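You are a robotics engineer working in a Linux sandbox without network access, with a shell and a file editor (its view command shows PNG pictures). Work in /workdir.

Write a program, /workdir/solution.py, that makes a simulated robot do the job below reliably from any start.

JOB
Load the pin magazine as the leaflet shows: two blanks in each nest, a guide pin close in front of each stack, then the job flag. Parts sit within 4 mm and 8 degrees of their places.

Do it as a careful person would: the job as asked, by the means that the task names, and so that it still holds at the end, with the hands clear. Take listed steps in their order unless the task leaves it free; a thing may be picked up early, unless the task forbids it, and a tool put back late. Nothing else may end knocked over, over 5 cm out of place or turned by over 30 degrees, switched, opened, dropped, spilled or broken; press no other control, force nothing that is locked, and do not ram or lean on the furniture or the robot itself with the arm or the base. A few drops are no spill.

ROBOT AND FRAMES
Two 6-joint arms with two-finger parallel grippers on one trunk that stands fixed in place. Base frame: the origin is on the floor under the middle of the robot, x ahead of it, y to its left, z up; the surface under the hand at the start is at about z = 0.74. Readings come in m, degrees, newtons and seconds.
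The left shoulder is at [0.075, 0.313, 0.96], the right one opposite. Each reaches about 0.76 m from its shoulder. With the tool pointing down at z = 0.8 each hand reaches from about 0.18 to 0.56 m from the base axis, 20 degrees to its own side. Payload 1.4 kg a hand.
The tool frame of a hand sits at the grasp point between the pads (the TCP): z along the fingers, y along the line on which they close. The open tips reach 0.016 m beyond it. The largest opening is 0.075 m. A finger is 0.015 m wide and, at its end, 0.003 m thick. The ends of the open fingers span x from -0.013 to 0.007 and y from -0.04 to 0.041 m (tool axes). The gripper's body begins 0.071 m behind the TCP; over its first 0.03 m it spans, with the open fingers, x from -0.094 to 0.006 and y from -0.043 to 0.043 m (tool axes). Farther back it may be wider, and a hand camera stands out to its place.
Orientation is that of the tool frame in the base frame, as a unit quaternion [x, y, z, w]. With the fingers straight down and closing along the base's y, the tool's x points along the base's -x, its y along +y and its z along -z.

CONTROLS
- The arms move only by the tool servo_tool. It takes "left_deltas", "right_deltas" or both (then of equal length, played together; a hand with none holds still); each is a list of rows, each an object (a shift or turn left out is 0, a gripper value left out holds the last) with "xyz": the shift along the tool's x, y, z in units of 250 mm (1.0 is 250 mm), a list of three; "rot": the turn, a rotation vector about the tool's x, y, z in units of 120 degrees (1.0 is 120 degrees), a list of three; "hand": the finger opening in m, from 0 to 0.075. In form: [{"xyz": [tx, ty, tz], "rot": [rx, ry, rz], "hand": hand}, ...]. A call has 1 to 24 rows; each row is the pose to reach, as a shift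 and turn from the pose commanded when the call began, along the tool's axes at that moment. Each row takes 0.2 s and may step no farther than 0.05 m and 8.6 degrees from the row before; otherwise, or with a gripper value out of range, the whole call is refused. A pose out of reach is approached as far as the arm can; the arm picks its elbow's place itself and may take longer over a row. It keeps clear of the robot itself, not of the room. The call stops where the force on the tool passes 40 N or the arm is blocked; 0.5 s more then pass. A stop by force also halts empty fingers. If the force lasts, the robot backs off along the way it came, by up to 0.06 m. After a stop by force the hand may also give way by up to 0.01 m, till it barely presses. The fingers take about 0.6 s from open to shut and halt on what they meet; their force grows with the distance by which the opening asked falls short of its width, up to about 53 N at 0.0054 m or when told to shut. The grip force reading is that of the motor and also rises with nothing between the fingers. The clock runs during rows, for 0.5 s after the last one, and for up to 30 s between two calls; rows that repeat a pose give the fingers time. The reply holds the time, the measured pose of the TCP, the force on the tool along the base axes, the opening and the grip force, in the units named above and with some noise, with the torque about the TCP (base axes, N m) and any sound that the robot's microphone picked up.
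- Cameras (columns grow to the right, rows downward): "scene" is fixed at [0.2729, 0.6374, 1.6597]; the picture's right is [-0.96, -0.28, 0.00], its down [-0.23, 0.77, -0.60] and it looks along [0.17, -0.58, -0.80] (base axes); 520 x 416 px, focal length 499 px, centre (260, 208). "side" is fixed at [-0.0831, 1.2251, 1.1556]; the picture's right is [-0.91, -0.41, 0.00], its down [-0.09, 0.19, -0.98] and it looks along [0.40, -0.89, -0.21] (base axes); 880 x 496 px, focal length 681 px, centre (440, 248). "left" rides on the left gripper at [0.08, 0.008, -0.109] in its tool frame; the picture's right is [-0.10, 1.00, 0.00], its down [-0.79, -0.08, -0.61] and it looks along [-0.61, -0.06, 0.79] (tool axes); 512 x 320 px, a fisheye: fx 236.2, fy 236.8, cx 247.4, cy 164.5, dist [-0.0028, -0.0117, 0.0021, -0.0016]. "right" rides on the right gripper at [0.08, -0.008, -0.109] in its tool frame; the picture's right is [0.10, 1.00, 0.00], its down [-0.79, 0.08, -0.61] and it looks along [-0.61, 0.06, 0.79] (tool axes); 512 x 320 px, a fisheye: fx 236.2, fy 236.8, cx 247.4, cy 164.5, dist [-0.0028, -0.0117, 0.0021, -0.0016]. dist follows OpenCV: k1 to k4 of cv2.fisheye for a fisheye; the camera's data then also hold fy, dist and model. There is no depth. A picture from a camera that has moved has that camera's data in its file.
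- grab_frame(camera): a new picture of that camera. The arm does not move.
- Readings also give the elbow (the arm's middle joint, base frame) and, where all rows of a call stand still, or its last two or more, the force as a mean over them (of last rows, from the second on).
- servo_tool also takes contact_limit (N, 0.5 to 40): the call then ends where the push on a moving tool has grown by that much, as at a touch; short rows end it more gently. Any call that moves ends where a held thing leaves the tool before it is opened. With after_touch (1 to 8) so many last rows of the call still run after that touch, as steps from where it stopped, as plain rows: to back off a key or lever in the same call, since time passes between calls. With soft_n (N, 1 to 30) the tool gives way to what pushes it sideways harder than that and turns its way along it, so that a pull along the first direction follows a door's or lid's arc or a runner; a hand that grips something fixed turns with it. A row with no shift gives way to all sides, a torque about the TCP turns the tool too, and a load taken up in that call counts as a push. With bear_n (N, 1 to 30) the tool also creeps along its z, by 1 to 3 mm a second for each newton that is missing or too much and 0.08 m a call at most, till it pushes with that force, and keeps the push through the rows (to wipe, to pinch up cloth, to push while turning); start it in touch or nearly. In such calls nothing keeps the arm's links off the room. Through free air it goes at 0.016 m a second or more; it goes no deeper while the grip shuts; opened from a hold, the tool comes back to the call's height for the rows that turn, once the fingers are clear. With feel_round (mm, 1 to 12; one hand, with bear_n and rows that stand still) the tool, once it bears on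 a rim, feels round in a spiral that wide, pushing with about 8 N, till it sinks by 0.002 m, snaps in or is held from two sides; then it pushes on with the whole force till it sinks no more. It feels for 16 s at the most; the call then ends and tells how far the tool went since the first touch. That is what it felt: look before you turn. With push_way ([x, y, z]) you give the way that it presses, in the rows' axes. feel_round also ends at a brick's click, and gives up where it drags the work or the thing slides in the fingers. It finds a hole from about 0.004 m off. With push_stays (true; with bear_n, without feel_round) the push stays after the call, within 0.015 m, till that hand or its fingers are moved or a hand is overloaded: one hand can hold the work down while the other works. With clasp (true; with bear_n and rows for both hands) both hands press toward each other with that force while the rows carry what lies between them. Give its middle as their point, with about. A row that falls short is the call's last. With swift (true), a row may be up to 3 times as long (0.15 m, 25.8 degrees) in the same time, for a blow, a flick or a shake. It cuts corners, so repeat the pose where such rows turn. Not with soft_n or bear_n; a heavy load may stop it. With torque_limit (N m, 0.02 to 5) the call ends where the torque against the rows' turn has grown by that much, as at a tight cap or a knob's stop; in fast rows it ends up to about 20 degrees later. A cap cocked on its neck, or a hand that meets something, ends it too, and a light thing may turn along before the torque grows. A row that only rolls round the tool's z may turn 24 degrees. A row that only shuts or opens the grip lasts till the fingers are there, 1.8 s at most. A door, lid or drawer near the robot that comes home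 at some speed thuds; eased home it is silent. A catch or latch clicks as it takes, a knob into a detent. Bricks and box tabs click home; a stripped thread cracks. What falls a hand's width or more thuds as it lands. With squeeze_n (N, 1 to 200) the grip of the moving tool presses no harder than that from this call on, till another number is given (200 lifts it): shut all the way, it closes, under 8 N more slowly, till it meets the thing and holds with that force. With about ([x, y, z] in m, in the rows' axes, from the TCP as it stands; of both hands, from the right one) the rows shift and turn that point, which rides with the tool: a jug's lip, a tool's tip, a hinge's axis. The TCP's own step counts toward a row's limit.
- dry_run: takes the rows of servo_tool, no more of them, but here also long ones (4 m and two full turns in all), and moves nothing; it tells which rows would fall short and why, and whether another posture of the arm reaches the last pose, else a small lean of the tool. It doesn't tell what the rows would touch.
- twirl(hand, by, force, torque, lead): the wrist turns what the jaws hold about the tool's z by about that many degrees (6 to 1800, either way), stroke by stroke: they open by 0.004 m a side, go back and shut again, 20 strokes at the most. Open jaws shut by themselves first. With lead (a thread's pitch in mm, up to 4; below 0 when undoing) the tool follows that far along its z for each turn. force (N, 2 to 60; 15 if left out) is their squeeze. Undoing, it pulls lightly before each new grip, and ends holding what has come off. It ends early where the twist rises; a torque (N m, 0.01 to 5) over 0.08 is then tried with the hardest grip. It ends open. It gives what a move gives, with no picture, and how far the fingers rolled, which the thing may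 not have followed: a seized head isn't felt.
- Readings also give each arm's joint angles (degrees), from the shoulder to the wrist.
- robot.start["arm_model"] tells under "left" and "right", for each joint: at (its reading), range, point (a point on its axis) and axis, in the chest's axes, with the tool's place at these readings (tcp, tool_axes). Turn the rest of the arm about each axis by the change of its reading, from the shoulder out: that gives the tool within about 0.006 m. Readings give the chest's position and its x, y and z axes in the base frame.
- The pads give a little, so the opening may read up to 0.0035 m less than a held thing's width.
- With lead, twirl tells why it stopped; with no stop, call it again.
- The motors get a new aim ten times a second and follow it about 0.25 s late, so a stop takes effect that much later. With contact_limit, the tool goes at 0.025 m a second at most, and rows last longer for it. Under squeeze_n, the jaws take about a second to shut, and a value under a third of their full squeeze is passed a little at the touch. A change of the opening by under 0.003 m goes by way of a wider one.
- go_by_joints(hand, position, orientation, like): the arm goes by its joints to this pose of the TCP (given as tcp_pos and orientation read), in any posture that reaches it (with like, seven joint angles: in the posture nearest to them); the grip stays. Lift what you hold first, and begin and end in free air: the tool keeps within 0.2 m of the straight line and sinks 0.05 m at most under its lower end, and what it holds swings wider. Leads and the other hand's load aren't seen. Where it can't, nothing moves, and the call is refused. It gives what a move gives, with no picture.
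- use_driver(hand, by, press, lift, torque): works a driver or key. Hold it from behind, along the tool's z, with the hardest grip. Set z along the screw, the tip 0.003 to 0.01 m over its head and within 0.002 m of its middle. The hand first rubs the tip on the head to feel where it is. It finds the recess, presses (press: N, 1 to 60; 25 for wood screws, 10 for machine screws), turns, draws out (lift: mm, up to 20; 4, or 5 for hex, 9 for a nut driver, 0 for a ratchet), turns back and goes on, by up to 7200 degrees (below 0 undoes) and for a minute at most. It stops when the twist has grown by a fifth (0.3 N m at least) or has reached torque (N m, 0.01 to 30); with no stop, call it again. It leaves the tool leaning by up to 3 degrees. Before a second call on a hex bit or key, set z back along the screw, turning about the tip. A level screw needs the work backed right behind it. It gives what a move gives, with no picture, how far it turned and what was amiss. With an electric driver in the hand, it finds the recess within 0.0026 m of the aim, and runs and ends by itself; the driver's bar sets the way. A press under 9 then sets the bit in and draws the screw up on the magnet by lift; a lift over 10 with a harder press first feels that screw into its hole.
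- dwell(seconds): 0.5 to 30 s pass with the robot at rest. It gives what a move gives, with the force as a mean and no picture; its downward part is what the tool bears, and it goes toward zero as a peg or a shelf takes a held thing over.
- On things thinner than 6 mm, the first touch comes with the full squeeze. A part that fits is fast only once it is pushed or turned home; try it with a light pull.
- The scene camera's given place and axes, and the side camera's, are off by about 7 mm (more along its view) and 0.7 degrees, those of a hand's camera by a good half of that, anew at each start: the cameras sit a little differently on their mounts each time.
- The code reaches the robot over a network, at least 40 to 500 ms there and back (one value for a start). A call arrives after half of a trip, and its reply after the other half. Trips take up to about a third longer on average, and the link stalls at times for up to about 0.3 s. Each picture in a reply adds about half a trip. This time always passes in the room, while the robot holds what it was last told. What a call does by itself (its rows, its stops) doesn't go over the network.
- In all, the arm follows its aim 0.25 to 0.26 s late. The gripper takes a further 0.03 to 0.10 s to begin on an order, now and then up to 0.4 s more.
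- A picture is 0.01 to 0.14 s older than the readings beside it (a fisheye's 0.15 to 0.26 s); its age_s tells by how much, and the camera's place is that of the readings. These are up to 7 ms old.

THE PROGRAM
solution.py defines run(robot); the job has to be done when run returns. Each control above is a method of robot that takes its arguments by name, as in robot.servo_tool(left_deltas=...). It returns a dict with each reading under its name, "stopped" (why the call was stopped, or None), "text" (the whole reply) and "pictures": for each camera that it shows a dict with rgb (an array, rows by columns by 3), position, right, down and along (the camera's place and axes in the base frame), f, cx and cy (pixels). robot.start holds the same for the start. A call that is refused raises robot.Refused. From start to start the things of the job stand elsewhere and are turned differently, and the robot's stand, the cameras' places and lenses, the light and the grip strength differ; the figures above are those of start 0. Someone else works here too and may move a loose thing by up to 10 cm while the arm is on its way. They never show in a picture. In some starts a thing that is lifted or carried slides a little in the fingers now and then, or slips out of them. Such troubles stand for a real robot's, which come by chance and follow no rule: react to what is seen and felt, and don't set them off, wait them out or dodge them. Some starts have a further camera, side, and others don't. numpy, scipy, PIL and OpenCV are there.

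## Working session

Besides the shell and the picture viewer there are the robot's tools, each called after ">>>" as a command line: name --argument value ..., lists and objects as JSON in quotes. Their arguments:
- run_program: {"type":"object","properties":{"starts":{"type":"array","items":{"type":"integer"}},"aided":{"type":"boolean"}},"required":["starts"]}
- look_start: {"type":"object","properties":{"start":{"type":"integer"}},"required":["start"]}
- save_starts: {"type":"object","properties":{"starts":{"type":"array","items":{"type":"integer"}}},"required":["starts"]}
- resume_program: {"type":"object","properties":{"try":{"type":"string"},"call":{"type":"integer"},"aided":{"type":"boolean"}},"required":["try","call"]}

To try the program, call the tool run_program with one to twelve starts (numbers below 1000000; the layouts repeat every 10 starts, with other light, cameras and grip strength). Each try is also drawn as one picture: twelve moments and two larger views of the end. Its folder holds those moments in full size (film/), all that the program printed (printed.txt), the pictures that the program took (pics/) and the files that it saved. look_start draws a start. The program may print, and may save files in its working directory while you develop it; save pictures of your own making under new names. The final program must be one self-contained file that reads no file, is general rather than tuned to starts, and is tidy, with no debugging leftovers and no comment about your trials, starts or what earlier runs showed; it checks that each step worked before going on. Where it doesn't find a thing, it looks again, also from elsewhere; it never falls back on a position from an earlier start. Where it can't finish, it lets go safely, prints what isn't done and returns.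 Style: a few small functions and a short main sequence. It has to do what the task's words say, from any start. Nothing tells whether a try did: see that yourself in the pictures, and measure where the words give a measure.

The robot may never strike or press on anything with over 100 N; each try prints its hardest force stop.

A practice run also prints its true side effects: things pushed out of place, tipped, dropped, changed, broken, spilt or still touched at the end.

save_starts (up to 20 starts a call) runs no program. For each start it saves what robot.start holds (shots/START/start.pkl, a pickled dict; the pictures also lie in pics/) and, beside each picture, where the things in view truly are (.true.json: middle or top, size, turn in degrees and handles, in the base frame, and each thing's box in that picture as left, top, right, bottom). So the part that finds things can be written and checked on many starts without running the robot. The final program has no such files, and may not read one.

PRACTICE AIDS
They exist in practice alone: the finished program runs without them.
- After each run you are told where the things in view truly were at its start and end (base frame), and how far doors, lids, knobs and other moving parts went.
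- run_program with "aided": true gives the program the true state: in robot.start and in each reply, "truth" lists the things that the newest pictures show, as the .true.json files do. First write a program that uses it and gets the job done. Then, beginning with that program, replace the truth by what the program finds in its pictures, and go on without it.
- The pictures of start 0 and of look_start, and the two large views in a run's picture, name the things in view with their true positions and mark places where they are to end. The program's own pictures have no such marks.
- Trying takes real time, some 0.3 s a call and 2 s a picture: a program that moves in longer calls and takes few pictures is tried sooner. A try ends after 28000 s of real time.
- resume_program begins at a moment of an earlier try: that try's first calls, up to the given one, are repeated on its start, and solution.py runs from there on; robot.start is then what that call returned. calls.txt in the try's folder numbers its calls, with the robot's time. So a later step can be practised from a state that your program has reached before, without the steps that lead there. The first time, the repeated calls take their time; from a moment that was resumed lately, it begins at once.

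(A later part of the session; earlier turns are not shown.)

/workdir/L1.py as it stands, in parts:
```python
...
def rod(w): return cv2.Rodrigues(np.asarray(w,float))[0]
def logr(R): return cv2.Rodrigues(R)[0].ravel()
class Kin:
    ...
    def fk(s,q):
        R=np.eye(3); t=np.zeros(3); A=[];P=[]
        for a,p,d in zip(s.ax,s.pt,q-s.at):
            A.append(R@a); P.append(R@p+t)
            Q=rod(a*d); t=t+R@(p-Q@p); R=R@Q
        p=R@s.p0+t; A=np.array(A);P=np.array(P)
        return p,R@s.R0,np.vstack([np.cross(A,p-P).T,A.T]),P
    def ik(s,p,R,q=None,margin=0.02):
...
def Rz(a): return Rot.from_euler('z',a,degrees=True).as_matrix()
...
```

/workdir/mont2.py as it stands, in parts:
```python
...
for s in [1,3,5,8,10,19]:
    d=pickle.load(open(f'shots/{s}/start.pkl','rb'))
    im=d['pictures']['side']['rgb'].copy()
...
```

View /workdir/v/a.png

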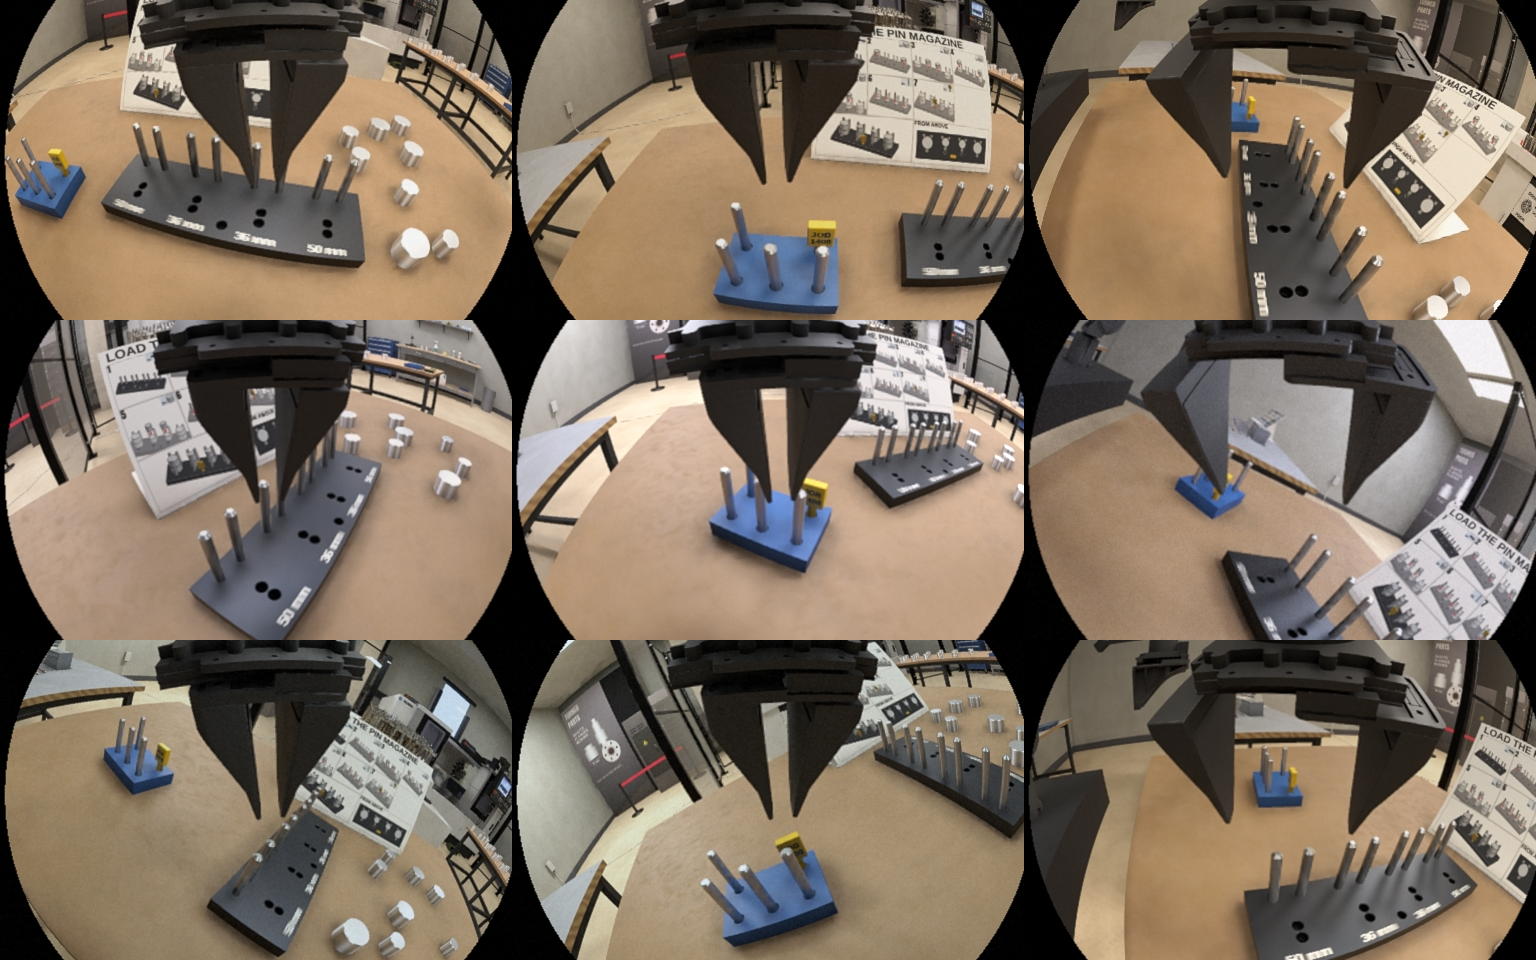

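```bash
cd /workdir; cat > vis0.py <<'E'
from L1 import *
from scipy.ndimage import map_coordinates, gaussian_filter1d
np.set_printoptions(linewidth=200,suppress=True)
class Cam:
    def __init__(s,pic):
        s.pic=pic; s.p=np.array(pic['position']); s.R=Rot.from_matrix(np.array([pic['right'],pic['down'],pic['along']]).T).as_matrix()
        s.f=np.array([pic['f'],pic.get('fy',pic['f'])]); s.c=np.array([pic['cx'],pic['cy']]); s.k=pic.get('dist')
        s.img=cv2.GaussianBlur(pic['rgb'].astype('f4'),(0,0),.7)
    def proj(s,P):
        X=(np.asarray(P)-s.p)@s.R
        if s.k is None: return X[...,:2]/X[...,2:]*s.f+s.c
        r=np.linalg.norm(X[...,:2],axis=-1,keepdims=True)+1e-12; t=np.arctan2(r,X[...,2:])
        return X[...,:2]/r*t*np.polyval([*s.k[::-1],1],t*t)*s.f+s.c
    def ray(s,uv):
        x=(np.asarray(uv,float)-s.c)/s.f; r=np.linalg.norm(x,axis=-1,keepdims=True)+1e-12
        if s.k is None: t=np.arctan(r)
        else:
            t=r
            for i in range(8): t=r/np.polyval([*s.k[::-1],1],t*t)
        return np.concatenate([x/r*np.sin(t),np.cos(t)],-1)@s.R.T
    def samp(s,uv,img=None):
        uv=uv.astype('f4'); return cv2.remap(s.img if img is None else img,uv[...,0],uv[...,1],cv2.INTER_CUBIC,borderMode=cv2.BORDER_REPLICATE)
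E
cat > t3.py <<'E'
from vis0 import *
out=[]
for s,i in((6,3),(6,30),(11,3),(13,3)):
    log=pickle.load(open(f'runs/005_start{s}/log.pkl','rb'))
    r=log[i][1]; c=Cam(list(r['pictures'].values())[0]); m=[t for t in r['truth'] if 'maga' in t['name']][0]
    x,y=np.meshgrid(np.arange(-.2,.2,.0005),np.arange(.08,-.08,-.0005))
    P=np.stack([x,y,0*x],-1)@Rz(m['yaw']).T+[*m['centre'][:2],.762]
    im=np.clip(c.samp(c.proj(P))*1.4,0,255).astype('u1')
    cv2.rectangle(im,(400-356,160-110),(400+356,160+110),(255,0,0)); out.append(im)
log=pickle.load(open(f'runs/005_start6/log.pkl','rb'))
f=[]
for i in (0,3):
    im=log[i][1]['pictures']['left']['rgb'][120:320,80:400]
    im=cv2.resize((255*(im/255.)**.6).astype('u1'),None,fx=2.5,fy=2.5,interpolation=cv2.INTER_CUBIC); f.append(im)
cv2.imwrite('v/a.png',np.vstack([np.hstack(out[:2]),np.hstack(out[2:]),np.hstack(f)])[:,:,::-1])
E
python3 t3.py
```

```text
(no output)
```

View /workdir/v/a.png

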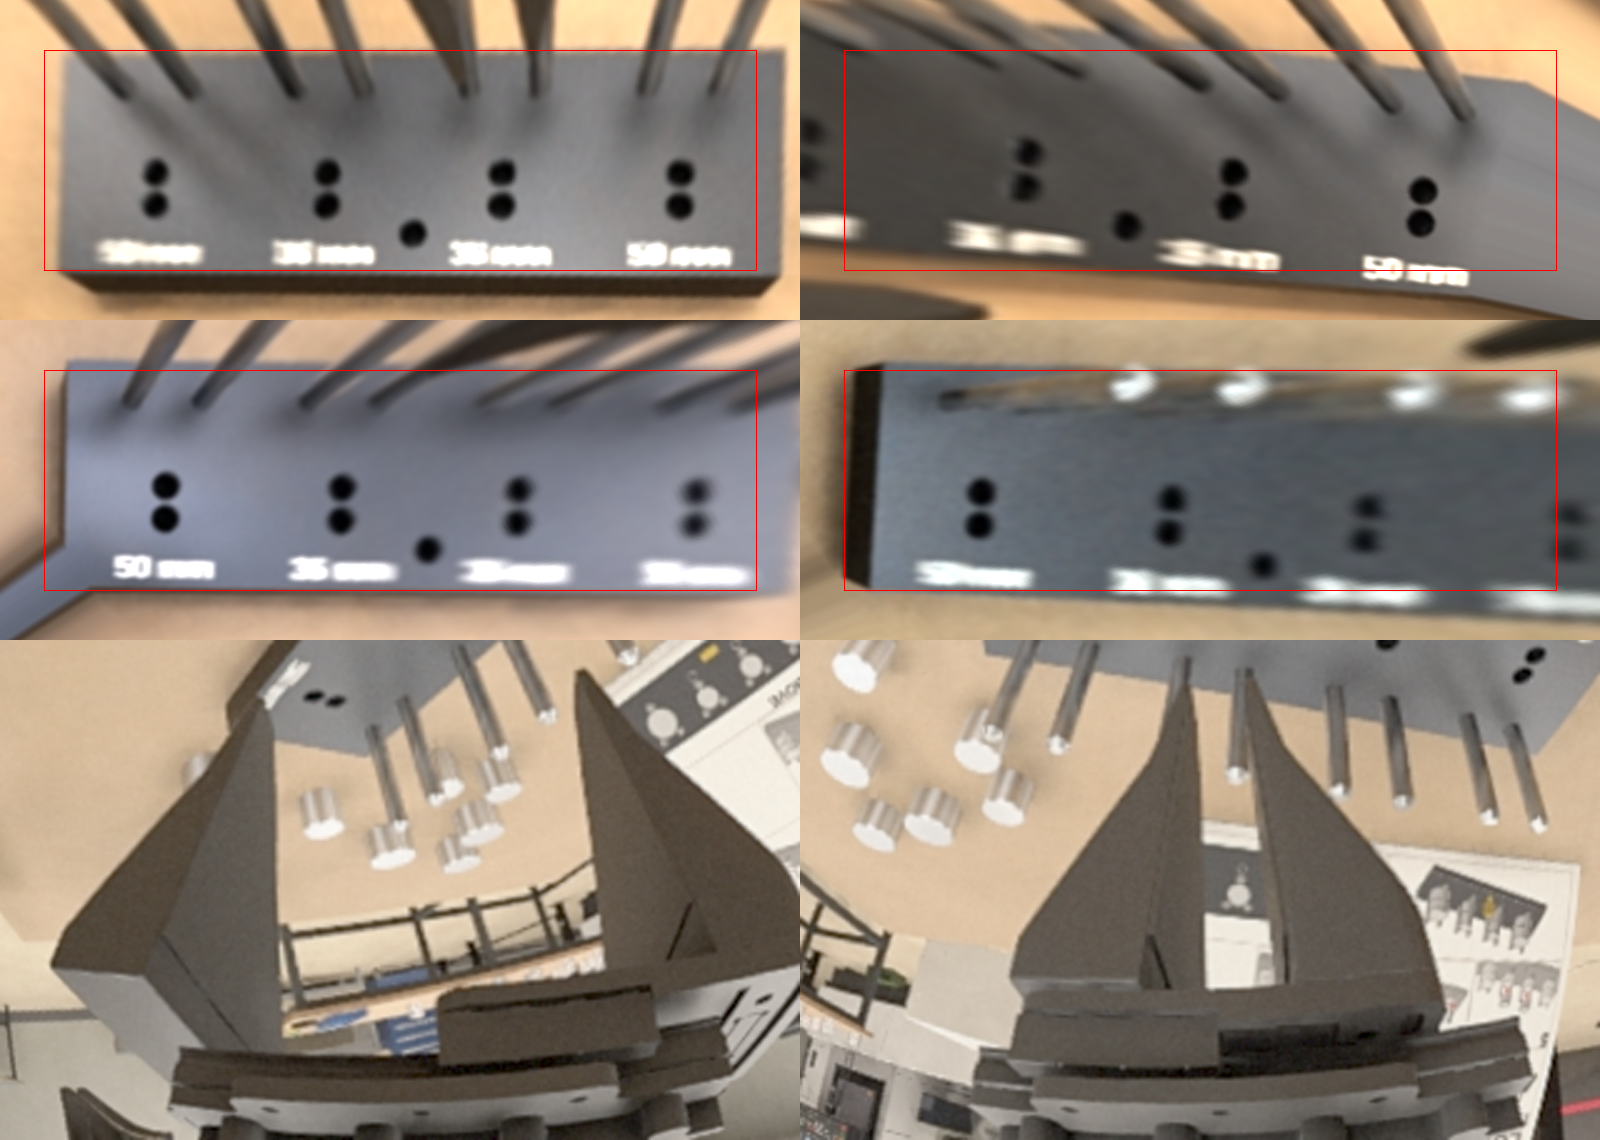

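```bash
cd /workdir; cat > vis1.py <<'E'
from vis0 import *
Z=np.array([0,0,1.])
def unit(v): return v/np.linalg.norm(v,axis=-1,keepdims=True)
G0=dict(h=.022,pitch=.086,y1=-.006,y2=-.022,yf=-.036,rh=.0068,px=.017,py=.035,rp=.006,grow=0.)
def seg(a,b,n): 
    t=(np.arange(n)+.5)[:,None]/n; return a+(b-a)*t,np.tile(unit(b-a),(n,1))
def magc(eye,g):
    "P,T,O,sign,kind,owner in the magazine frame (z=0 table)"
    out=[]; h=g['h']
    def add(P,T,O,s,k,o=-1): out.append(np.c_[P,T,np.broadcast_to(O,P.shape),np.full(len(P),s),np.full(len(P),k),np.full(len(P),o)])
    C=np.array([[-1,-1,0],[1,-1,0],[1,1,0],[-1,1,0]])*[.178+g['grow'],.055+g['grow'],0]
    N=np.array([[0,-1,0],[1,0,0],[0,1,0],[-1,0,0.]]); vis=[(eye-C[i])@N[i]>0 for i in range(4)]
    for i in range(4):
        a,b=C[i],C[(i+1)%4]; n=16 if i%2 else 50
        if vis[i]:
            add(*seg(a,b,n),N[i],1,0); add(*seg(a+Z*h,b+Z*h,n),N[i],-1,1)
        else: add(*seg(a+Z*h,b+Z*h,n),N[i],1,2)
        if vis[i]!=vis[i-1]: add(*seg(a,a+Z*h,3),N[i]+N[i-1],1,2)
    a=np.arange(12)*np.pi/6+.26; U=np.c_[np.cos(a),np.sin(a),0*a]
    xs=np.array([-1.5,-.5,.5,1.5])*g['pitch']
    for x,y,k in [(x,g['y1'],U[:,1]>-.8) for x in xs]+[(x,g['y2'],U[:,1]<.8) for x in xs]+[(0,g['yf'],U[:,1]<2)]:
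        add([x,y,h]+U[k]*g['rh'],np.cross(Z,U[k]),U[k],1,3)
    pins=[np.array([x+d,g['py'],h]) for x in xs for d in(-g['px'],g['px'])]
    for j,c in enumerate(pins):
        v=(eye-c)*[1,1,0]; d=np.linalg.norm(v); v/=d; k=g['rp']/d
        for s in(-1,1):
            u=v*k+s*np.cross(Z,v)*np.sqrt(1-k*k); add(*seg(c+u*g['rp']+Z*.004,c+u*g['rp']+Z*.07,8),u,0,4,j)
    return np.vstack(out),pins
def hitcyl(eye,P,c,r,h):
    d=P-eye; o=eye-c; a=(d[:,:2]**2).sum(1); b=d[:,:2]@o[:2]; D=b*b-a*(o[:2]@o[:2]-r*r)
    s=np.sqrt(np.maximum(D,0)); tz=np.sort(np.c_[-o[2]/d[:,2],(h-o[2])/d[:,2]],1)
    t0=np.maximum((-b-s)/a,tz[:,0]); t1=np.minimum((-b+s)/a,tz[:,1])
    return (D>0)&(t0<t1)&(t0<1)&(t1>0)
FING=np.array([[.007,0,.018],[.007,.004,.018],[-.008,0,.018],[.003,0,-.062],[.003,.036,-.062],[-.09,0,-.062]])
def gmask(cam,p,R,w):
    m=np.zeros(cam.img.shape[:2],'u1'); t=np.linspace(0,1,6)[:,None,None,None]
    parts=[(FING+[0,w/2,0])*[1,s,1] for s in(1,-1)]+[np.array([[x,y,z] for x in(-.094,.006) for y in(-.036-w/2,.036+w/2) for z in(-.062,-.11)])]
    for V in parts:
        V=(V[:,None]*t+V[None]*(1-t)).reshape(-1,3)
        cv2.fillConvexPoly(m,cv2.convexHull(cam.proj(V@R.T+p).astype('i4')),1)
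    v,u=np.indices(m.shape); m|=(np.hypot(u-cam.c[0],v-cam.c[1])>250)
    m[[0,-1]]=1; m[:,[0,-1]]=1
    return cv2.dilate(m,np.ones((9,9)))==0
def inside(m,uv):
    i=np.clip(np.round(uv).astype(int),0,[m.shape[1]-1,m.shape[0]-1]); return m[i[...,1],i[...,0]]
def movecam(cam,x,piv):
    "object seems moved by twist x about piv -> move the camera the other way"
    Q=rod(x[3:]); cam.p=Q.T@(cam.p-piv-x[:3])+piv; cam.R=Q.T@cam.R
def normals(cam,S):
    P=S[:,:3]; uv=cam.proj(P); t=unit(cam.proj(P+S[:,3:6]*1e-4)-uv); n=np.c_[-t[:,1],t[:,0]]
    return uv,n*np.sign(((cam.proj(P+S[:,6:9]*1e-4)-uv)*n).sum(1))[:,None]
def jac(cam,P,uv,n,piv):
    g=np.stack([((cam.proj(P+e*1e-5)-uv)*n).sum(1)/1e-5 for e in np.eye(3)],1)
    return np.c_[g,np.cross(P-piv,g)]
def visible(cam,g,mask=None):
    S,pins=magc(cam.p,g); ok=np.ones(len(S),bool)
    for j,c in enumerate(pins): ok&=~hitcyl(cam.p,S[:,:3],c,.008,.078)|(S[:,11]==j)
    if mask is not None: ok&=inside(mask,cam.proj(S[:,:3]))
    return S,ok
def coarse(cam,g,mask,piv,sig,rng):
    S,ok=visible(cam,g); S=S[np.isin(S[:,10],(0,2))][::2]
    uv,n=normals(cam,S); mu=np.zeros(6); C=np.diag(sig**2)
    L=np.log(cam.img[...,0]+15)
    for it,b in enumerate((6,6,5,4,4,3,3,2,2)):
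        F=cv2.GaussianBlur(L,(0,0),b*.7)
        X=rng.multivariate_normal(mu,C,1500 if it==0 else 400)
        P=np.einsum('kij,nj->kni',Rot.from_rotvec(X[:,3:]).as_matrix(),S[:,:3]-piv)+piv+X[:,None,:3]
        u=cam.proj(P); sc=(np.tanh((cam.samp(u+n*b,F)-cam.samp(u-n*b,F))/.8)*inside(mask,u)).sum(1)-.15*((X/sig)**2).sum(1)
        E=X[np.argsort(-sc)[:30]]; mu=E.mean(0); C=np.cov(E.T)*1.3+np.diag(sig**2)*1e-3
    movecam(cam,mu,piv)
def edges(cam,S,uv,n,reach):
    d=np.arange(-reach-1,reach+1.01,.5); c=cam.samp(uv[:,None]+n[:,None]*d[:,None])
    gr=(c[:,2:]-c[:,:-2]); d=d[1:-1]; s=S[:,9:10]
    r=np.where(s==0,np.sqrt((gr**2).mean(2)),s*gr.mean(2))/(c.mean((1,2))[:,None]+20)
    pk=(r[:,1:-1]>=r[:,:-2])&(r[:,1:-1]>r[:,2:])
    sc=r[:,1:-1]*pk*np.exp(-.5*(d[1:-1]/(reach*.6))**2); j=sc.argmax(1)+1; i=np.arange(len(j))
    a,b,c=r[i,j-1],r[i,j],r[i,j+1]
    return d[j]+.25*(a-c)/np.minimum(a-2*b+c,-1e-6),np.where(sc.max(1)>.015,b,0)
def fine(cam,g,mask,piv,sig):
    tot=np.zeros(6)
    for reach in (8,6,5,4,3,3,2,2):
        S,ok=visible(cam,g,mask); S=S[ok]
        if len(S)<20: return None
        uv,n=normals(cam,S); d,st=edges(cam,S,uv,n,reach); J=jac(cam,S[:,:3],uv,n,piv); x=np.zeros(6)
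        for k in range(4):
            w=np.minimum(st/.08,1)/(1+((d-J@x)/(reach*.3))**2)**2
            H=J.T@(J*w[:,None]); x=np.linalg.solve(H+np.diag(sig**-2),J.T@(w*d)-tot/sig**2)
        movecam(cam,x,piv); tot+=x
    return dict(ok=ok,uv=uv+n*d[:,None],n=n,w=w,H=H,q=np.mean((st>0)&(np.abs(d)<1)),d=d,kind=S[:,10],eye=cam.p.copy())
E
cat > t4.py <<'E'
from vis1 import *
import time
res={}; rng=np.random.default_rng(0); t0=time.time()
for s in (0,6,11,13):
    log=pickle.load(open(f'runs/005_start{s}/log.pkl','rb')); st=pickle.load(open(f'runs/005_start{s}/start.pkl','rb'))
    m=[t for t in st['truth'] if 'maga' in t['name']][0]; M=Rz(m['yaw']); c=np.array([*m['centre'][:2],.74]); line=''
    for i,(side,r,l) in enumerate(log):
        cam=Cam(r['pictures'][side]); p=np.array(l[side+'_tcp_pos']); R=Rot.from_quat(l[side+'_orientation']).as_matrix()
        mask=gmask(cam,p,R,l[side+'_opening']); cam.p=M.T@(cam.p-c); cam.R=M.T@cam.R; piv=M.T@(p-c); R0=cam.R.copy()
        sig=np.array([.008]*3+[.05]*3)
        coarse(cam,G0,mask,piv,sig,rng); f=fine(cam,G0,mask,piv,sig)
        if f: res[s,i]=(side,cam,f,l,M,c); line+=f" {f['q']:.2f}/{np.degrees(np.linalg.norm(logr(cam.R@R0.T))):.1f}"
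    print(s,line,time.time()-t0)
pickle.dump(res,open('fits.pkl','wb'))
ims=[]
for k in [(0,1),(0,25),(6,3),(6,30),(11,3),(13,30)]:
    side,cam,f,*_=res[k]; im=cv2.resize(cam.pic['rgb'],None,fx=1.5,fy=1.5)
    S,ok=visible(cam,G0); 
    for u,w in zip(f['uv'],f['w']): cv2.circle(im,tuple(((u+.5)*1.5-.5).round().astype(int)),1 if w<.3 else 0,(0,255,0) if w>.3 else (255,0,0),-1)
    ims.append(im[::-1,::-1])
cv2.imwrite('v/a.png',np.vstack([np.hstack(ims[i:i+2]) for i in(0,2,4)])[:,:,::-1])
E
python3 t4.py
```

```text
0  0.47/6.2 0.67/4.2 0.65/4.7 0.74/4.7 0.75/4.9 0.85/4.7 0.83/4.8 0.80/4.5 0.60/5.4 0.67/4.6 0.75/4.9 0.78/4.4 0.61/4.6 0.81/4.8 0.55/4.8 0.82/4.7 0.72/4.8 0.86/5.6 0.67/4.3 0.92/5.1 0.69/6.1 0.92/5.4 0.99/5.5 0.93/5.9 0.90/5.5 0.87/4.6 0.90/5.6 0.87/5.8 0.97/5.1 0.92/6.1 0.96/5.5 0.92/5.9 0.99/5.6 0.97/5.6 0.96/5.9 0.90/5.8 0.93/4.9 0.58/5.7 0.80/5.5 0.94/5.8 0.41/4.5 0.90/5.4 0.61/6.6 6.610157489776611
6  0.96/1.4 0.93/1.4 0.94/1.9 0.97/1.9 0.96/1.8 0.94/1.6 0.93/1.6 0.94/1.9 0.93/1.9 0.94/1.9 0.91/1.5 0.95/1.7 0.95/1.5 0.94/1.8 0.94/1.8 0.93/1.7 0.97/1.5 0.97/1.3 0.97/1.3 0.97/1.3 0.95/1.6 0.91/1.5 0.96/6.2 0.83/6.4 0.92/6.7 0.83/6.1 0.93/6.9 0.82/6.9 0.97/6.7 0.82/7.3 0.86/6.6 0.95/6.6 0.96/6.5 0.95/6.2 0.41/5.3 0.89/6.8 0.80/6.6 0.76/7.0 0.43/6.7 0.91/6.7 0.81/6.9 0.79/6.5 0.96/6.3 0.94/6.4 13.756346225738525
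11  0.77/1.4 0.80/2.3 0.86/2.3 0.83/1.0 0.83/2.1 0.88/1.9 0.89/2.5 0.51/1.9 0.82/1.5 0.27/4.9 0.89/2.0 0.76/0.5 0.75/1.2 0.83/1.2 0.85/0.8 0.90/1.8 0.86/2.3 0.93/1.2 0.86/1.6 0.93/1.7 0.90/2.1 0.88/2.0 0.86/2.2 0.91/2.6 0.88/2.3 0.89/2.5 0.93/2.7 0.84/2.5 0.87/2.3 0.84/2.4 0.97/2.2 0.81/2.3 0.93/2.4 0.81/2.5 0.90/2.4 0.80/1.8 0.93/2.8 0.86/2.5 0.92/2.3 0.86/3.4 0.85/3.6 0.87/2.3 0.88/2.5 0.87/2.3 20.59814715385437
13  0.81/3.6 0.58/7.7 0.55/3.1 0.87/3.4 0.47/9.5 0.85/4.0 0.39/6.6 0.38/3.7 0.90/3.5 0.93/3.4 0.49/9.3 0.55/7.2 0.45/5.0 0.75/2.9 0.92/3.4 0.88/3.9 0.85/3.7 0.90/3.2 0.88/3.3 0.91/3.4 0.93/3.5 0.97/3.1 0.92/2.7 0.95/3.0 0.93/2.8 0.95/3.7 0.94/3.3 0.98/3.4 0.95/3.3 0.92/3.4 0.95/3.1 0.93/3.0 0.93/2.9 0.98/3.3 0.95/2.9 0.96/3.2 0.96/3.7 0.92/3.4 0.96/2.9 0.93/2.7 0.91/2.8 0.96/3.0 0.96/3.4 27.154035329818726
```

View /workdir/v/a.png

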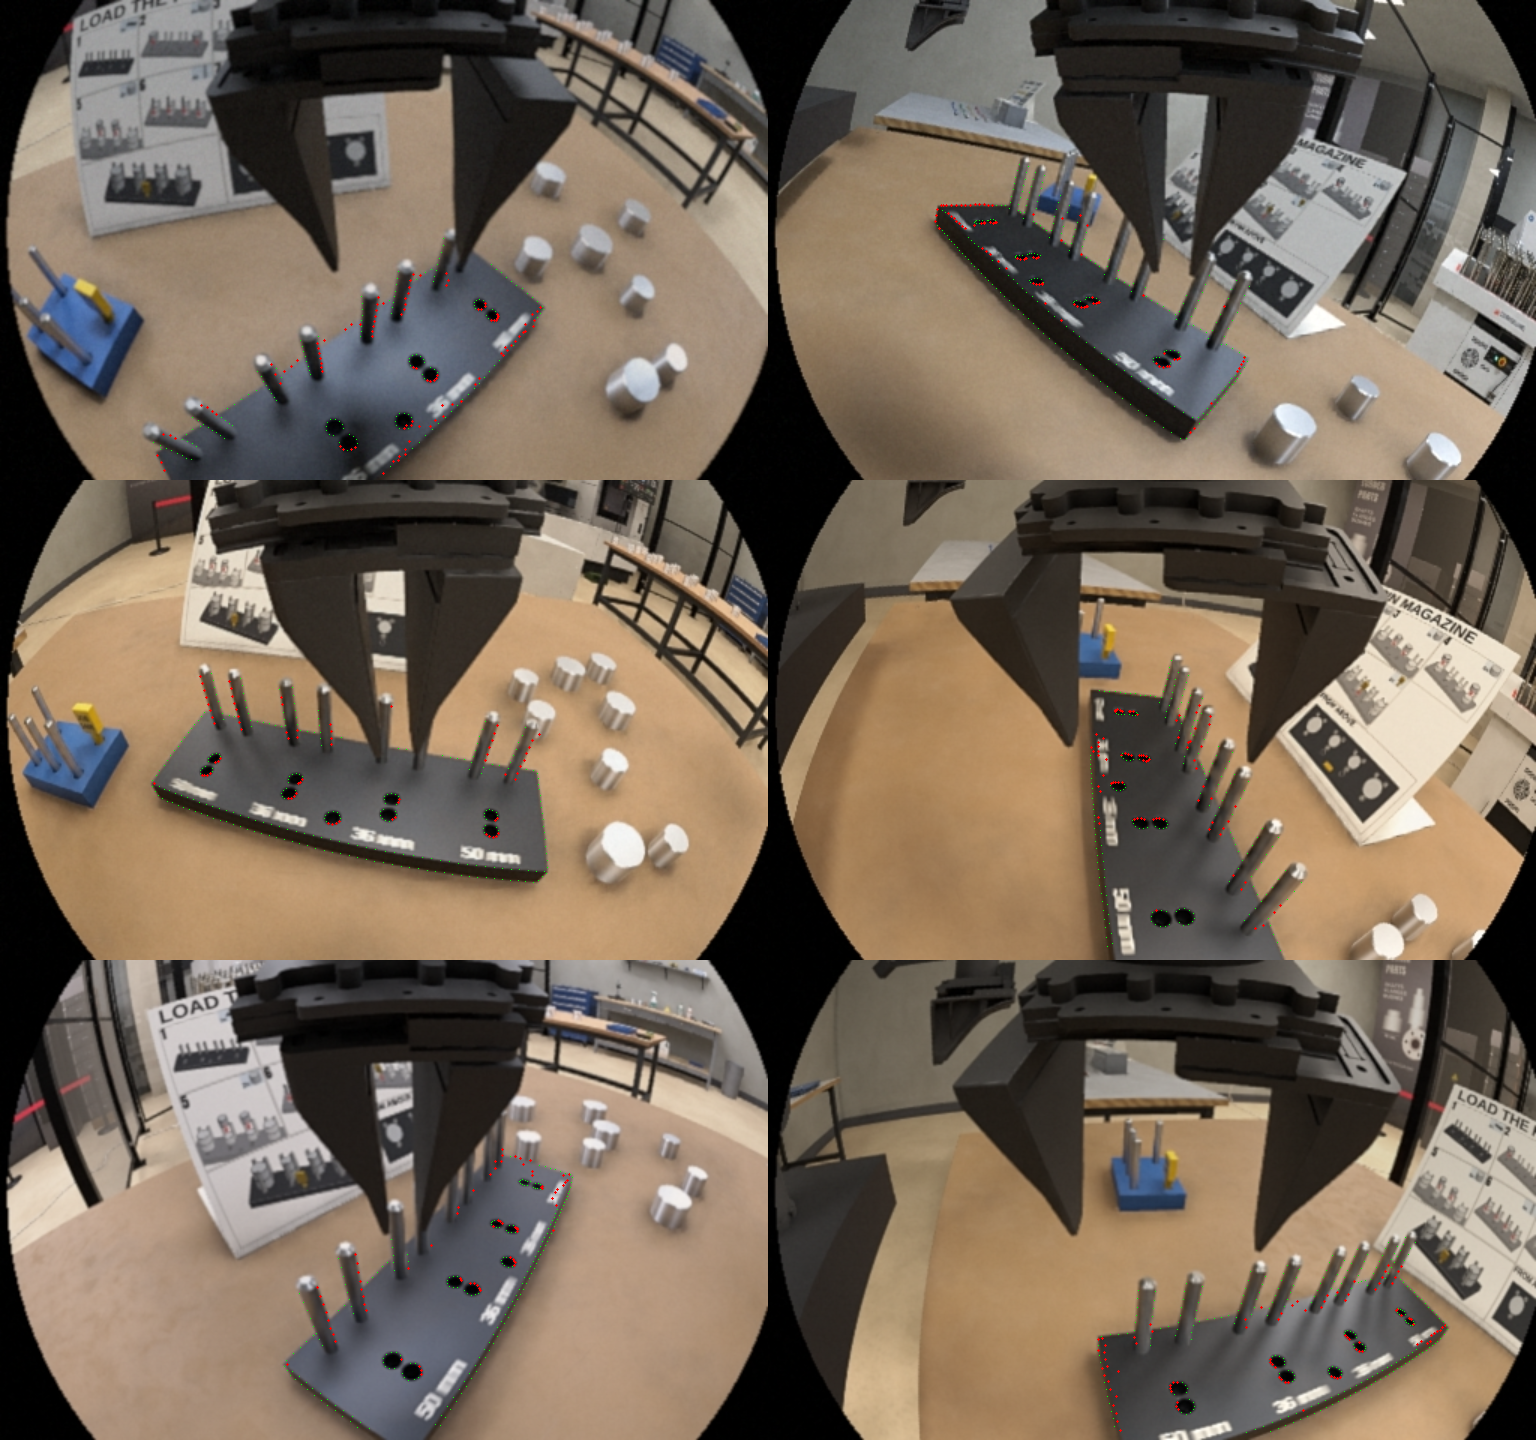

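```bash
cd /workdir; cat > t5.py <<'E'
from vis1 import *
res=pickle.load(open('fits.pkl','rb')); g=dict(G0); keys=[k for k in g if k!='grow']
sig=np.array([.008]*3+[.05]*3)
for it in range(6):
    n=len(keys)+5; A=np.zeros((n,n)); b=np.zeros(n); qs=[]
    for k,(side,cam,f,l,M,c) in res.items():
        piv=M.T@(np.array(l[side+'_tcp_pos'])-c); f=fine(cam,g,gmask(Cam(cam.pic),np.array(l[side+'_tcp_pos']),Rot.from_quat(l[side+'_orientation']).as_matrix(),l[side+'_opening']),piv,sig)
        if f is None: continue
        res[k]=(side,cam,f,l,M,c); qs.append(f['q'])
        if f['q']<.82: continue
        S0=magc(cam.p,g)[0]
        if len(S0)!=len(f['ok']): continue
        S=S0[f['ok']]; uv=cam.proj(S[:,:3]); d=((f['uv']-uv)*f['n']).sum(1); J=jac(cam,S[:,:3],uv,f['n'],piv)
        K=np.stack([((cam.proj(magc(cam.p,{**g,q:g[q]+1e-5})[0][f['ok'],:3])-uv)*f['n']).sum(1)/1e-5 for q in keys]+[(f['kind']==j)*1e3 for j in range(5)],1)
        w=f['w'][:,None]; Hi=np.linalg.inv(J.T@(w*J)+np.diag(sig**-2.)); B=K.T@(w*J)
        A+=K.T@(w*K)-B@Hi@B.T; b+=K.T@(w[:,0]*d)-B@Hi@J.T@(w[:,0]*d)
    x=np.linalg.solve(A,b)
    for q,v in zip(keys,x): g[q]+=v
    print({q:round(float(v)*1000,2) for q,v in g.items()},(x[-5:]*1e3).round(2),np.mean(qs).round(3))
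pickle.dump((res,g),open('fits2.pkl','wb'))
E
python3 t5.py
cat > t6.py <<'E'
from vis1 import *
from scipy.optimize import least_squares
res,g=pickle.load(open('fits2.pkl','rb'))
for s in (0,6,11,13):
  st=pickle.load(open(f'runs/005_start{s}/start.pkl','rb'))
  for side in('left','right'):
    k=Kin(st,side); D=[]
    for (s_,i),(sd,cam,f,l,M,c) in res.items():
        if s_!=s or sd!=side or f['q']<.85: continue
        p=np.array(l[side+'_tcp_pos']); R=Rot.from_quat(l[side+'_orientation']).as_matrix(); c0=Cam(cam.pic)
        q=k.ik(p,R,np.radians(l[side+'_joint angles'])[k.use],0)[0]; _,_,J,P=k.fk(q)
        tau=np.array([J[3:,j]@sum((m*np.cross(x-P[j],-Z) for m,x,jj in[(1.5,(P[1]+P[2])/2,1),(1.,(P[2]+P[3])/2,2),(.8,P[4],3),(.7,(P[5]*2+p)/3,5)] if jj>=j),np.zeros(3)) for j in range(6)])*9.8
        D.append((q,tau,R.T@(c0.p-p),R.T@c0.R,M@cam.p+c,M@cam.R,np.kron(np.eye(2),M)@f['H']@np.kron(np.eye(2),M).T,p,J))
    for name,sg in(('off',[.05]*6+[1e-7]*6+[.004]*3+[.007]*3+[.0005]*3+[1e-6,1e-6,.005]),('sag',[.05]*6+[.003]*3+[.01]*3+[.004]*3+[.007]*3+[.0005]*3+[1e-6,1e-6,.005])):
        sg=np.array(sg)
        def err(x):
            E=[]
            for q,tau,mp,mR,cp,cR,H,piv,J in D:
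                p,R,*_=k.fk(q+x[:6]+x[6:12]*tau); W=rod(x[21:]); pp=W@(p+R@(mp+x[12:15])-c)+c+x[18:21]; RR=W@R@rod(x[15:18])@mR
                Q=cR@RR.T; E.append(np.r_[cp+Q@(piv-pp)-piv,logr(Q)])
            return np.array(E)
        Ws=[np.linalg.cholesky(np.linalg.inv(np.linalg.inv(d[6]+np.eye(6))*2+d[8]@d[8].T*.002**2+np.eye(6)*.0003**2)).T for d in D]
        r=least_squares(lambda x:np.r_[np.concatenate([W@e for W,e in zip(Ws,err(x*sg))]),x],np.zeros(24),loss='soft_l1',f_scale=2); x=r.x*sg; E=err(x)
        print(s,side,name,len(D),'med',(np.median(abs(E[:,:3]),0)*1480).round(1),np.degrees(np.median(abs(E[:,3:]),0)*1.48).round(2),'off',np.degrees(x[:6]).round(1),'sag',np.degrees(x[7:12]).round(2),'mnt',(x[12:15]*1e3).round(1),np.degrees(x[15:18]).round(1),round(r.cost))
E
python3 t6.py
```

```text
{'h': 21.55, 'pitch': 86.06, 'y1': -5.56, 'y2': -21.5, 'yf': -35.32, 'rh': 6.96, 'px': 17.01, 'py': 35.97, 'rp': 5.86, 'grow': 0.0} [ 0.01  0.02  0.06 -0.4  -0.08] 0.851
{'h': 21.42, 'pitch': 86.08, 'y1': -5.41, 'y2': -21.29, 'yf': -35.07, 'rh': 6.99, 'px': 17.01, 'py': 36.41, 'rp': 5.75, 'grow': 0.0} [-0.01 -0.01  0.04 -0.37 -0.05] 0.862
{'h': 21.34, 'pitch': 86.08, 'y1': -5.36, 'y2': -21.22, 'yf': -34.99, 'rh': 6.99, 'px': 17.01, 'py': 36.6, 'rp': 5.74, 'grow': 0.0} [ 0.   -0.02  0.03 -0.37 -0.07] 0.865
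{'h': 21.3, 'pitch': 86.08, 'y1': -5.34, 'y2': -21.2, 'yf': -34.96, 'rh': 6.99, 'px': 17.01, 'py': 36.68, 'rp': 5.73, 'grow': 0.0} [ 0.01 -0.03  0.02 -0.36 -0.07] 0.865
{'h': 21.31, 'pitch': 86.08, 'y1': -5.33, 'y2': -21.18, 'yf': -34.96, 'rh': 6.99, 'px': 17.01, 'py': 36.71, 'rp': 5.73, 'grow': 0.0} [-0.   -0.03  0.02 -0.36 -0.07] 0.865
{'h': 21.29, 'pitch': 86.08, 'y1': -5.33, 'y2': -21.18, 'yf': -34.95, 'rh': 6.98, 'px': 17.01, 'py': 36.72, 'rp': 5.72, 'grow': 0.0} [ 0.   -0.04  0.02 -0.36 -0.06] 0.865
0 left off 9 med [0.6 1.3 2.1] [0.17 0.34 0.26] off [-1.7 -0.6  1.5 -1.7 -5.3 -2.3] sag [-0.  0. -0.  0. -0.] mnt [3.4 1.7 0.4] [-0.1 -0.5  0. ] 21
0 left sag 9 med [0.9 1.4 1.4] [0.16 0.31 0.25] off [-1.7 -1.4  1.6 -1.5 -5.4 -2.4] sag [ 0.09 -0.   -0.3   0.14  0.31] mnt [3.1 1.8 0.8] [-0.2 -0.5  0. ] 18
0 right off 19 med [1.6 2.  2.5] [0.3  0.23 0.24] off [-0.9  1.6 -0.8  2.8  1.8  3. ] sag [-0.  0.  0.  0. -0.] mnt [-0.8  6.7  4.9] [ 0.1 -0.2 -0.1] 77
0 right sag 19 med [1.8 2.3 1.4] [0.41 0.24 0.23] off [-1.1  3.2 -2.2  2.2  1.7  2.8] sag [-0.1   0.09  0.65  0.08  0.03] mnt [-0.4  6.6  4.8] [ 0.1 -0.2 -0.1] 63
6 left off 22 med [1.  1.  1.3] [0.2  0.29 0.24] off [ 0.5  0.   0.7 -0.2  1.4  0.8] sag [-0.  0.  0. -0.  0.] mnt [-2.3 -0.9  4.5] [-0.1 -0.5 -0. ] 40
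6 left sag 22 med [0.9 1.2 1.2] [0.21 0.28 0.23] off [ 0.4  0.4  0.1 -0.2  1.4  0.8] sag [-0.03  0.08  0.01  0.13  0.32] mnt [-2.2 -0.9  4.1] [-0.1 -0.5 -0. ] 39
6 right off 10 med [1.5 1.  3.6] [0.16 0.21 0.12] off [ 0.8  1.9 -1.7  2.6  2.4 -4.7] sag [-0. -0.  0. -0.  0.] mnt [ 0.6 -1.7  2.4] [ 0.1 -0.2 -0. ] 23
6 right sag 10 med [1.2 0.9 1.7] [0.2  0.27 0.12] off [ 0.7  2.8 -2.1  2.   2.3 -4.8] sag [-0.12  0.06  0.46  0.03 -0.06] mnt [ 0.7 -1.6  2.4] [ 0.  -0.2 -0. ] 16
11 left off 17 med [1.9 1.5 2.3] [0.28 0.58 0.23] off [-1.   1.9 -1.1  1.  -1.5 -0.2] sag [ 0.  0. -0. -0.  0.] mnt [ 1.3  2.6 -5.3] [-0.4 -0.1 -0. ] 31
11 left sag 17 med [2.  1.3 2. ] [0.26 0.39 0.22] off [-1.   1.  -1.5  0.8 -1.4 -0.1] sag [ 0.04  0.09  0.45 -0.25  0.22] mnt [ 1.2  2.7 -2.5] [-0.3 -0.1 -0.1] 29
11 right off 16 med [0.7 0.8 1.1] [0.2  0.21 0.22] off [-0.3 -0.   0.9 -2.  -1.4 -2.1] sag [ 0. -0.  0. -0.  0.] mnt [ 3.1 -3.4 -2.1] [-0.1 -0.6  0. ] 17
11 right sag 16 med [0.4 0.9 0.4] [0.14 0.22 0.23] off [-0.2 -1.4  1.2 -1.8 -1.3 -2.1] sag [ 0.07  0.04 -0.14  0.12  0.02] mnt [ 2.4 -3.3  0.3] [-0.1 -0.6  0. ] 14
13 left off 11 med [0.7 2.2 1.7] [0.41 0.38 0.3 ] off [-0.7  0.  -0.1  2.  -1.   2.4] sag [ 0. -0.  0.  0. -0.] mnt [0.6 3.8 5.5] [-0.   0.1 -0.1] 41
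13 left sag 11 med [0.8 2.7 2.5] [0.31 0.47 0.29] off [-0.7  1.4 -0.6  1.9 -0.7  2.5] sag [-0.09  0.01 -0.05  0.2   0.08] mnt [1.3 4.3 3.4] [ 0.2  0.1 -0.1] 37
13 right off 22 med [1.3 1.2 1.2] [0.26 0.17 0.19] off [ 0.6 -0.2  1.3 -1.5  1.3  2.9] sag [ 0.  0. -0. -0.  0.] mnt [-1.3  1.8 -4.2] [-0.1 -0.6  0. ] 35
13 right sag 22 med [1.2 1.2 1. ] [0.22 0.13 0.17] off [ 0.6 -0.3  1.  -0.9  1.2  2.9] sag [ 0.01  0.06 -0.7   0.12  0.43] mnt [-1.4  1.6 -5.5] [-0.1 -0.6  0. ] 31
```

>>> save_starts --starts '[20,21,22,23,24,25,26,27,28,29,30,31,32,33,34,35,36,37,38,39]'

```text
shots/20: start.pkl, pics/000_scene.true.json, pics/000_right.true.json, pics/000_left.true.json, pics/000_side.true.json
shots/21: start.pkl, pics/000_scene.true.json, pics/000_right.true.json, pics/000_left.true.json, pics/000_side.true.json
shots/22: start.pkl, pics/000_scene.true.json, pics/000_right.true.json, pics/000_left.true.json, pics/000_side.true.json
shots/23: start.pkl, pics/000_scene.true.json, pics/000_right.true.json, pics/000_left.true.json, pics/000_side.true.json
shots/24: start.pkl, pics/000_scene.true.json, pics/000_right.true.json, pics/000_left.true.json, pics/000_side.true.json
shots/25: start.pkl, pics/000_scene.true.json, pics/000_right.true.json, pics/000_left.true.json, pics/000_side.true.json
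shots/26: start.pkl, pics/000_scene.true.json, pics/000_right.true.json, pics/000_left.true.json, pics/000_side.true.json
shots/27: start.pkl, pics/000_scene.true.json, pics/000_right.true.json, pics/000_left.true.json, pics/000_side.true.json
shots/28: start.pkl, pics/000_scene.true.json, pics/000_right.true.json, pics/000_left.true.json, pics/000_side.true.json
shots/29: start.pkl, pics/000_scene.true.json, pics/000_right.true.json, pics/000_left.true.json, pics/000_side.true.json
shots/30: start.pkl, pics/000_scene.true.json, pics/000_right.true.json, pics/000_left.true.json, pics/000_side.true.json
shots/31: start.pkl, pics/000_scene.true.json, pics/000_right.true.json, pics/000_left.true.json, pics/000_side.true.json
shots/32: start.pkl, pics/000_scene.true.json, pics/000_right.true.json, pics/000_left.true.json, pics/000_side.true.json
shots/33: start.pkl, pics/000_scene.true.json, pics/000_right.true.json, pics/000_left.true.json, pics/000_side.true.json
shots/34: start.pkl, pics/000_scene.true.json, pics/000_right.true.json, pics/000_left.true.json, pics/000_side.true.json
shots/35: start.pkl, pics/000_scene.true.json, pics/000_right.true.json, pics/000_left.true.json, pics/000_side.true.json
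shots/36: start.pkl, pics/000_scene.true.json, pics/000_right.true.json, pics/000_left.true.json, pics/000_side.true.json
shots/37: start.pkl, pics/000_scene.true.json, pics/000_right.true.json, pics/000_left.true.json, pics/000_side.true.json
shots/38: start.pkl, pics/000_scene.true.json, pics/000_right.true.json, pics/000_left.true.json, pics/000_side.true.json
shots/39: start.pkl, pics/000_scene.true.json, pics/000_right.true.json, pics/000_left.true.json, pics/000_side.true.json
```

>>> save_starts --starts '[40,41,42,43,44,45,46,47,48,49,50,51,52,53,54,55,56,57,58,59]'

```text
shots/40: start.pkl, pics/000_scene.true.json, pics/000_right.true.json, pics/000_left.true.json, pics/000_side.true.json
shots/41: start.pkl, pics/000_scene.true.json, pics/000_right.true.json, pics/000_left.true.json, pics/000_side.true.json
shots/42: start.pkl, pics/000_scene.true.json, pics/000_right.true.json, pics/000_left.true.json, pics/000_side.true.json
shots/43: start.pkl, pics/000_scene.true.json, pics/000_right.true.json, pics/000_left.true.json, pics/000_side.true.json
shots/44: start.pkl, pics/000_scene.true.json, pics/000_right.true.json, pics/000_left.true.json, pics/000_side.true.json
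shots/45: start.pkl, pics/000_scene.true.json, pics/000_right.true.json, pics/000_left.true.json, pics/000_side.true.json
shots/46: start.pkl, pics/000_scene.true.json, pics/000_right.true.json, pics/000_left.true.json, pics/000_side.true.json
shots/47: start.pkl, pics/000_scene.true.json, pics/000_right.true.json, pics/000_left.true.json, pics/000_side.true.json
shots/48: start.pkl, pics/000_scene.true.json, pics/000_right.true.json, pics/000_left.true.json, pics/000_side.true.json
shots/49: start.pkl, pics/000_scene.true.json, pics/000_right.true.json, pics/000_left.true.json, pics/000_side.true.json
shots/50: start.pkl, pics/000_scene.true.json, pics/000_right.true.json, pics/000_left.true.json, pics/000_side.true.json
shots/51: start.pkl, pics/000_scene.true.json, pics/000_right.true.json, pics/000_left.true.json, pics/000_side.true.json
shots/52: start.pkl, pics/000_scene.true.json, pics/000_right.true.json, pics/000_left.true.json, pics/000_side.true.json
shots/53: start.pkl, pics/000_scene.true.json, pics/000_right.true.json, pics/000_left.true.json, pics/000_side.true.json
shots/54: start.pkl, pics/000_scene.true.json, pics/000_right.true.json, pics/000_left.true.json, pics/000_side.true.json
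shots/55: start.pkl, pics/000_scene.true.json, pics/000_right.true.json, pics/000_left.true.json, pics/000_side.true.json
shots/56: start.pkl, pics/000_scene.true.json, pics/000_right.true.json, pics/000_left.true.json, pics/000_side.true.json
shots/57: start.pkl, pics/000_scene.true.json, pics/000_right.true.json, pics/000_left.true.json, pics/000_side.true.json
shots/58: start.pkl, pics/000_scene.true.json, pics/000_right.true.json, pics/000_left.true.json, pics/000_side.true.json
shots/59: start.pkl, pics/000_scene.true.json, pics/000_right.true.json, pics/000_left.true.json, pics/000_side.true.json
```

```bash
cd /workdir; cat > t7.py <<'E'
from vis1 import *
# orthographic views of the gripper from the side cameras, and from the hand camera on the inner face plane
c=[]
for s in range(20):
    st=pickle.load(open(f'shots/{s}/start.pkl','rb'))
    for cn in('side','scene'):
      cam=Cam(st['pictures'][cn])
      for side in('left','right'):
        p=np.array(st[side+'_tcp_pos']); R=Rot.from_quat(st[side+'_orientation']).as_matrix()
        d=R.T@(cam.p-p-[0,0,.07]); uv=cam.proj(p+[0,0,.1])
        if (uv>50).all() and uv[0]<cam.img.shape[1]-60: c.append((abs(unit(d)[1]),cam.f[0]/np.linalg.norm(d),s,cn,side,abs(unit(d)[0])))
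c.sort(key=lambda a:-a[0]**8*a[1]); print(c[:3]); ims=[]
def grid(im,x0,z0,k):
    for v in range(-200,200,20):
        X=int((v-x0)*k); Y=int((v-z0)*k)
        cv2.line(im,(X,0),(X,999),(0,255,0) if v else (255,0,0),1); cv2.line(im,(0,Y),(999,Y),(0,255,0) if v else (255,0,0),1)
        cv2.putText(im,str(v),(X+2,12),0,.35,(255,255,0)); cv2.putText(im,str(v),(2,Y-2),0,.35,(255,255,0))
    return im
gam=lambda a:(255*np.clip(a/255,0,1)**.55).astype('u1')
x,z=np.meshgrid(np.arange(-130,130,.4),np.arange(-200,40,.4))
for _,_,s,cn,side,_ in c[:3]:
    st=pickle.load(open(f'shots/{s}/start.pkl','rb')); cam=Cam(st['pictures'][cn]); cam.img=cam.pic['rgb'].astype('f4')
    p=np.array(st[side+'_tcp_pos']); R=Rot.from_quat(st[side+'_orientation']).as_matrix()
    ims.append(grid(gam(cam.samp(cam.proj(np.stack([x,0*x,z],-1)/1e3@R.T+p))),-130,-200,2.5))
log=pickle.load(open(f'runs/005_start6/log.pkl','rb')); side,r,l=log[0]; cam=Cam(r['pictures'][side]); p=np.array(l[side+'_tcp_pos']); R=Rot.from_quat(l[side+'_orientation']).as_matrix()
cam.p+=R@[-.0022,-.0009,.0041]
ims.append(grid(gam(cam.samp(cam.proj(np.stack([x,0*x-37.5,z],-1)/1e3@R.T+p))),-130,-200,2.5))
cv2.imwrite('v/a.png',np.vstack([np.hstack(ims[i:i+2]) for i in(0,2)])[:,:,::-1])
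E
python3 t7.py
```

```text
[(np.float64(0.9913634598503571), np.float64(1464.9159223481656), 15, 'side', 'left', np.float64(0.061906626268128824)), (np.float64(0.9879619449953982), np.float64(912.088987350627), 1, 'side', 'left', np.float64(0.09894281634568668)), (np.float64(0.9650674737747043), np.float64(952.2364956124705), 19, 'side', 'left', np.float64(0.05134879138561106))]
```

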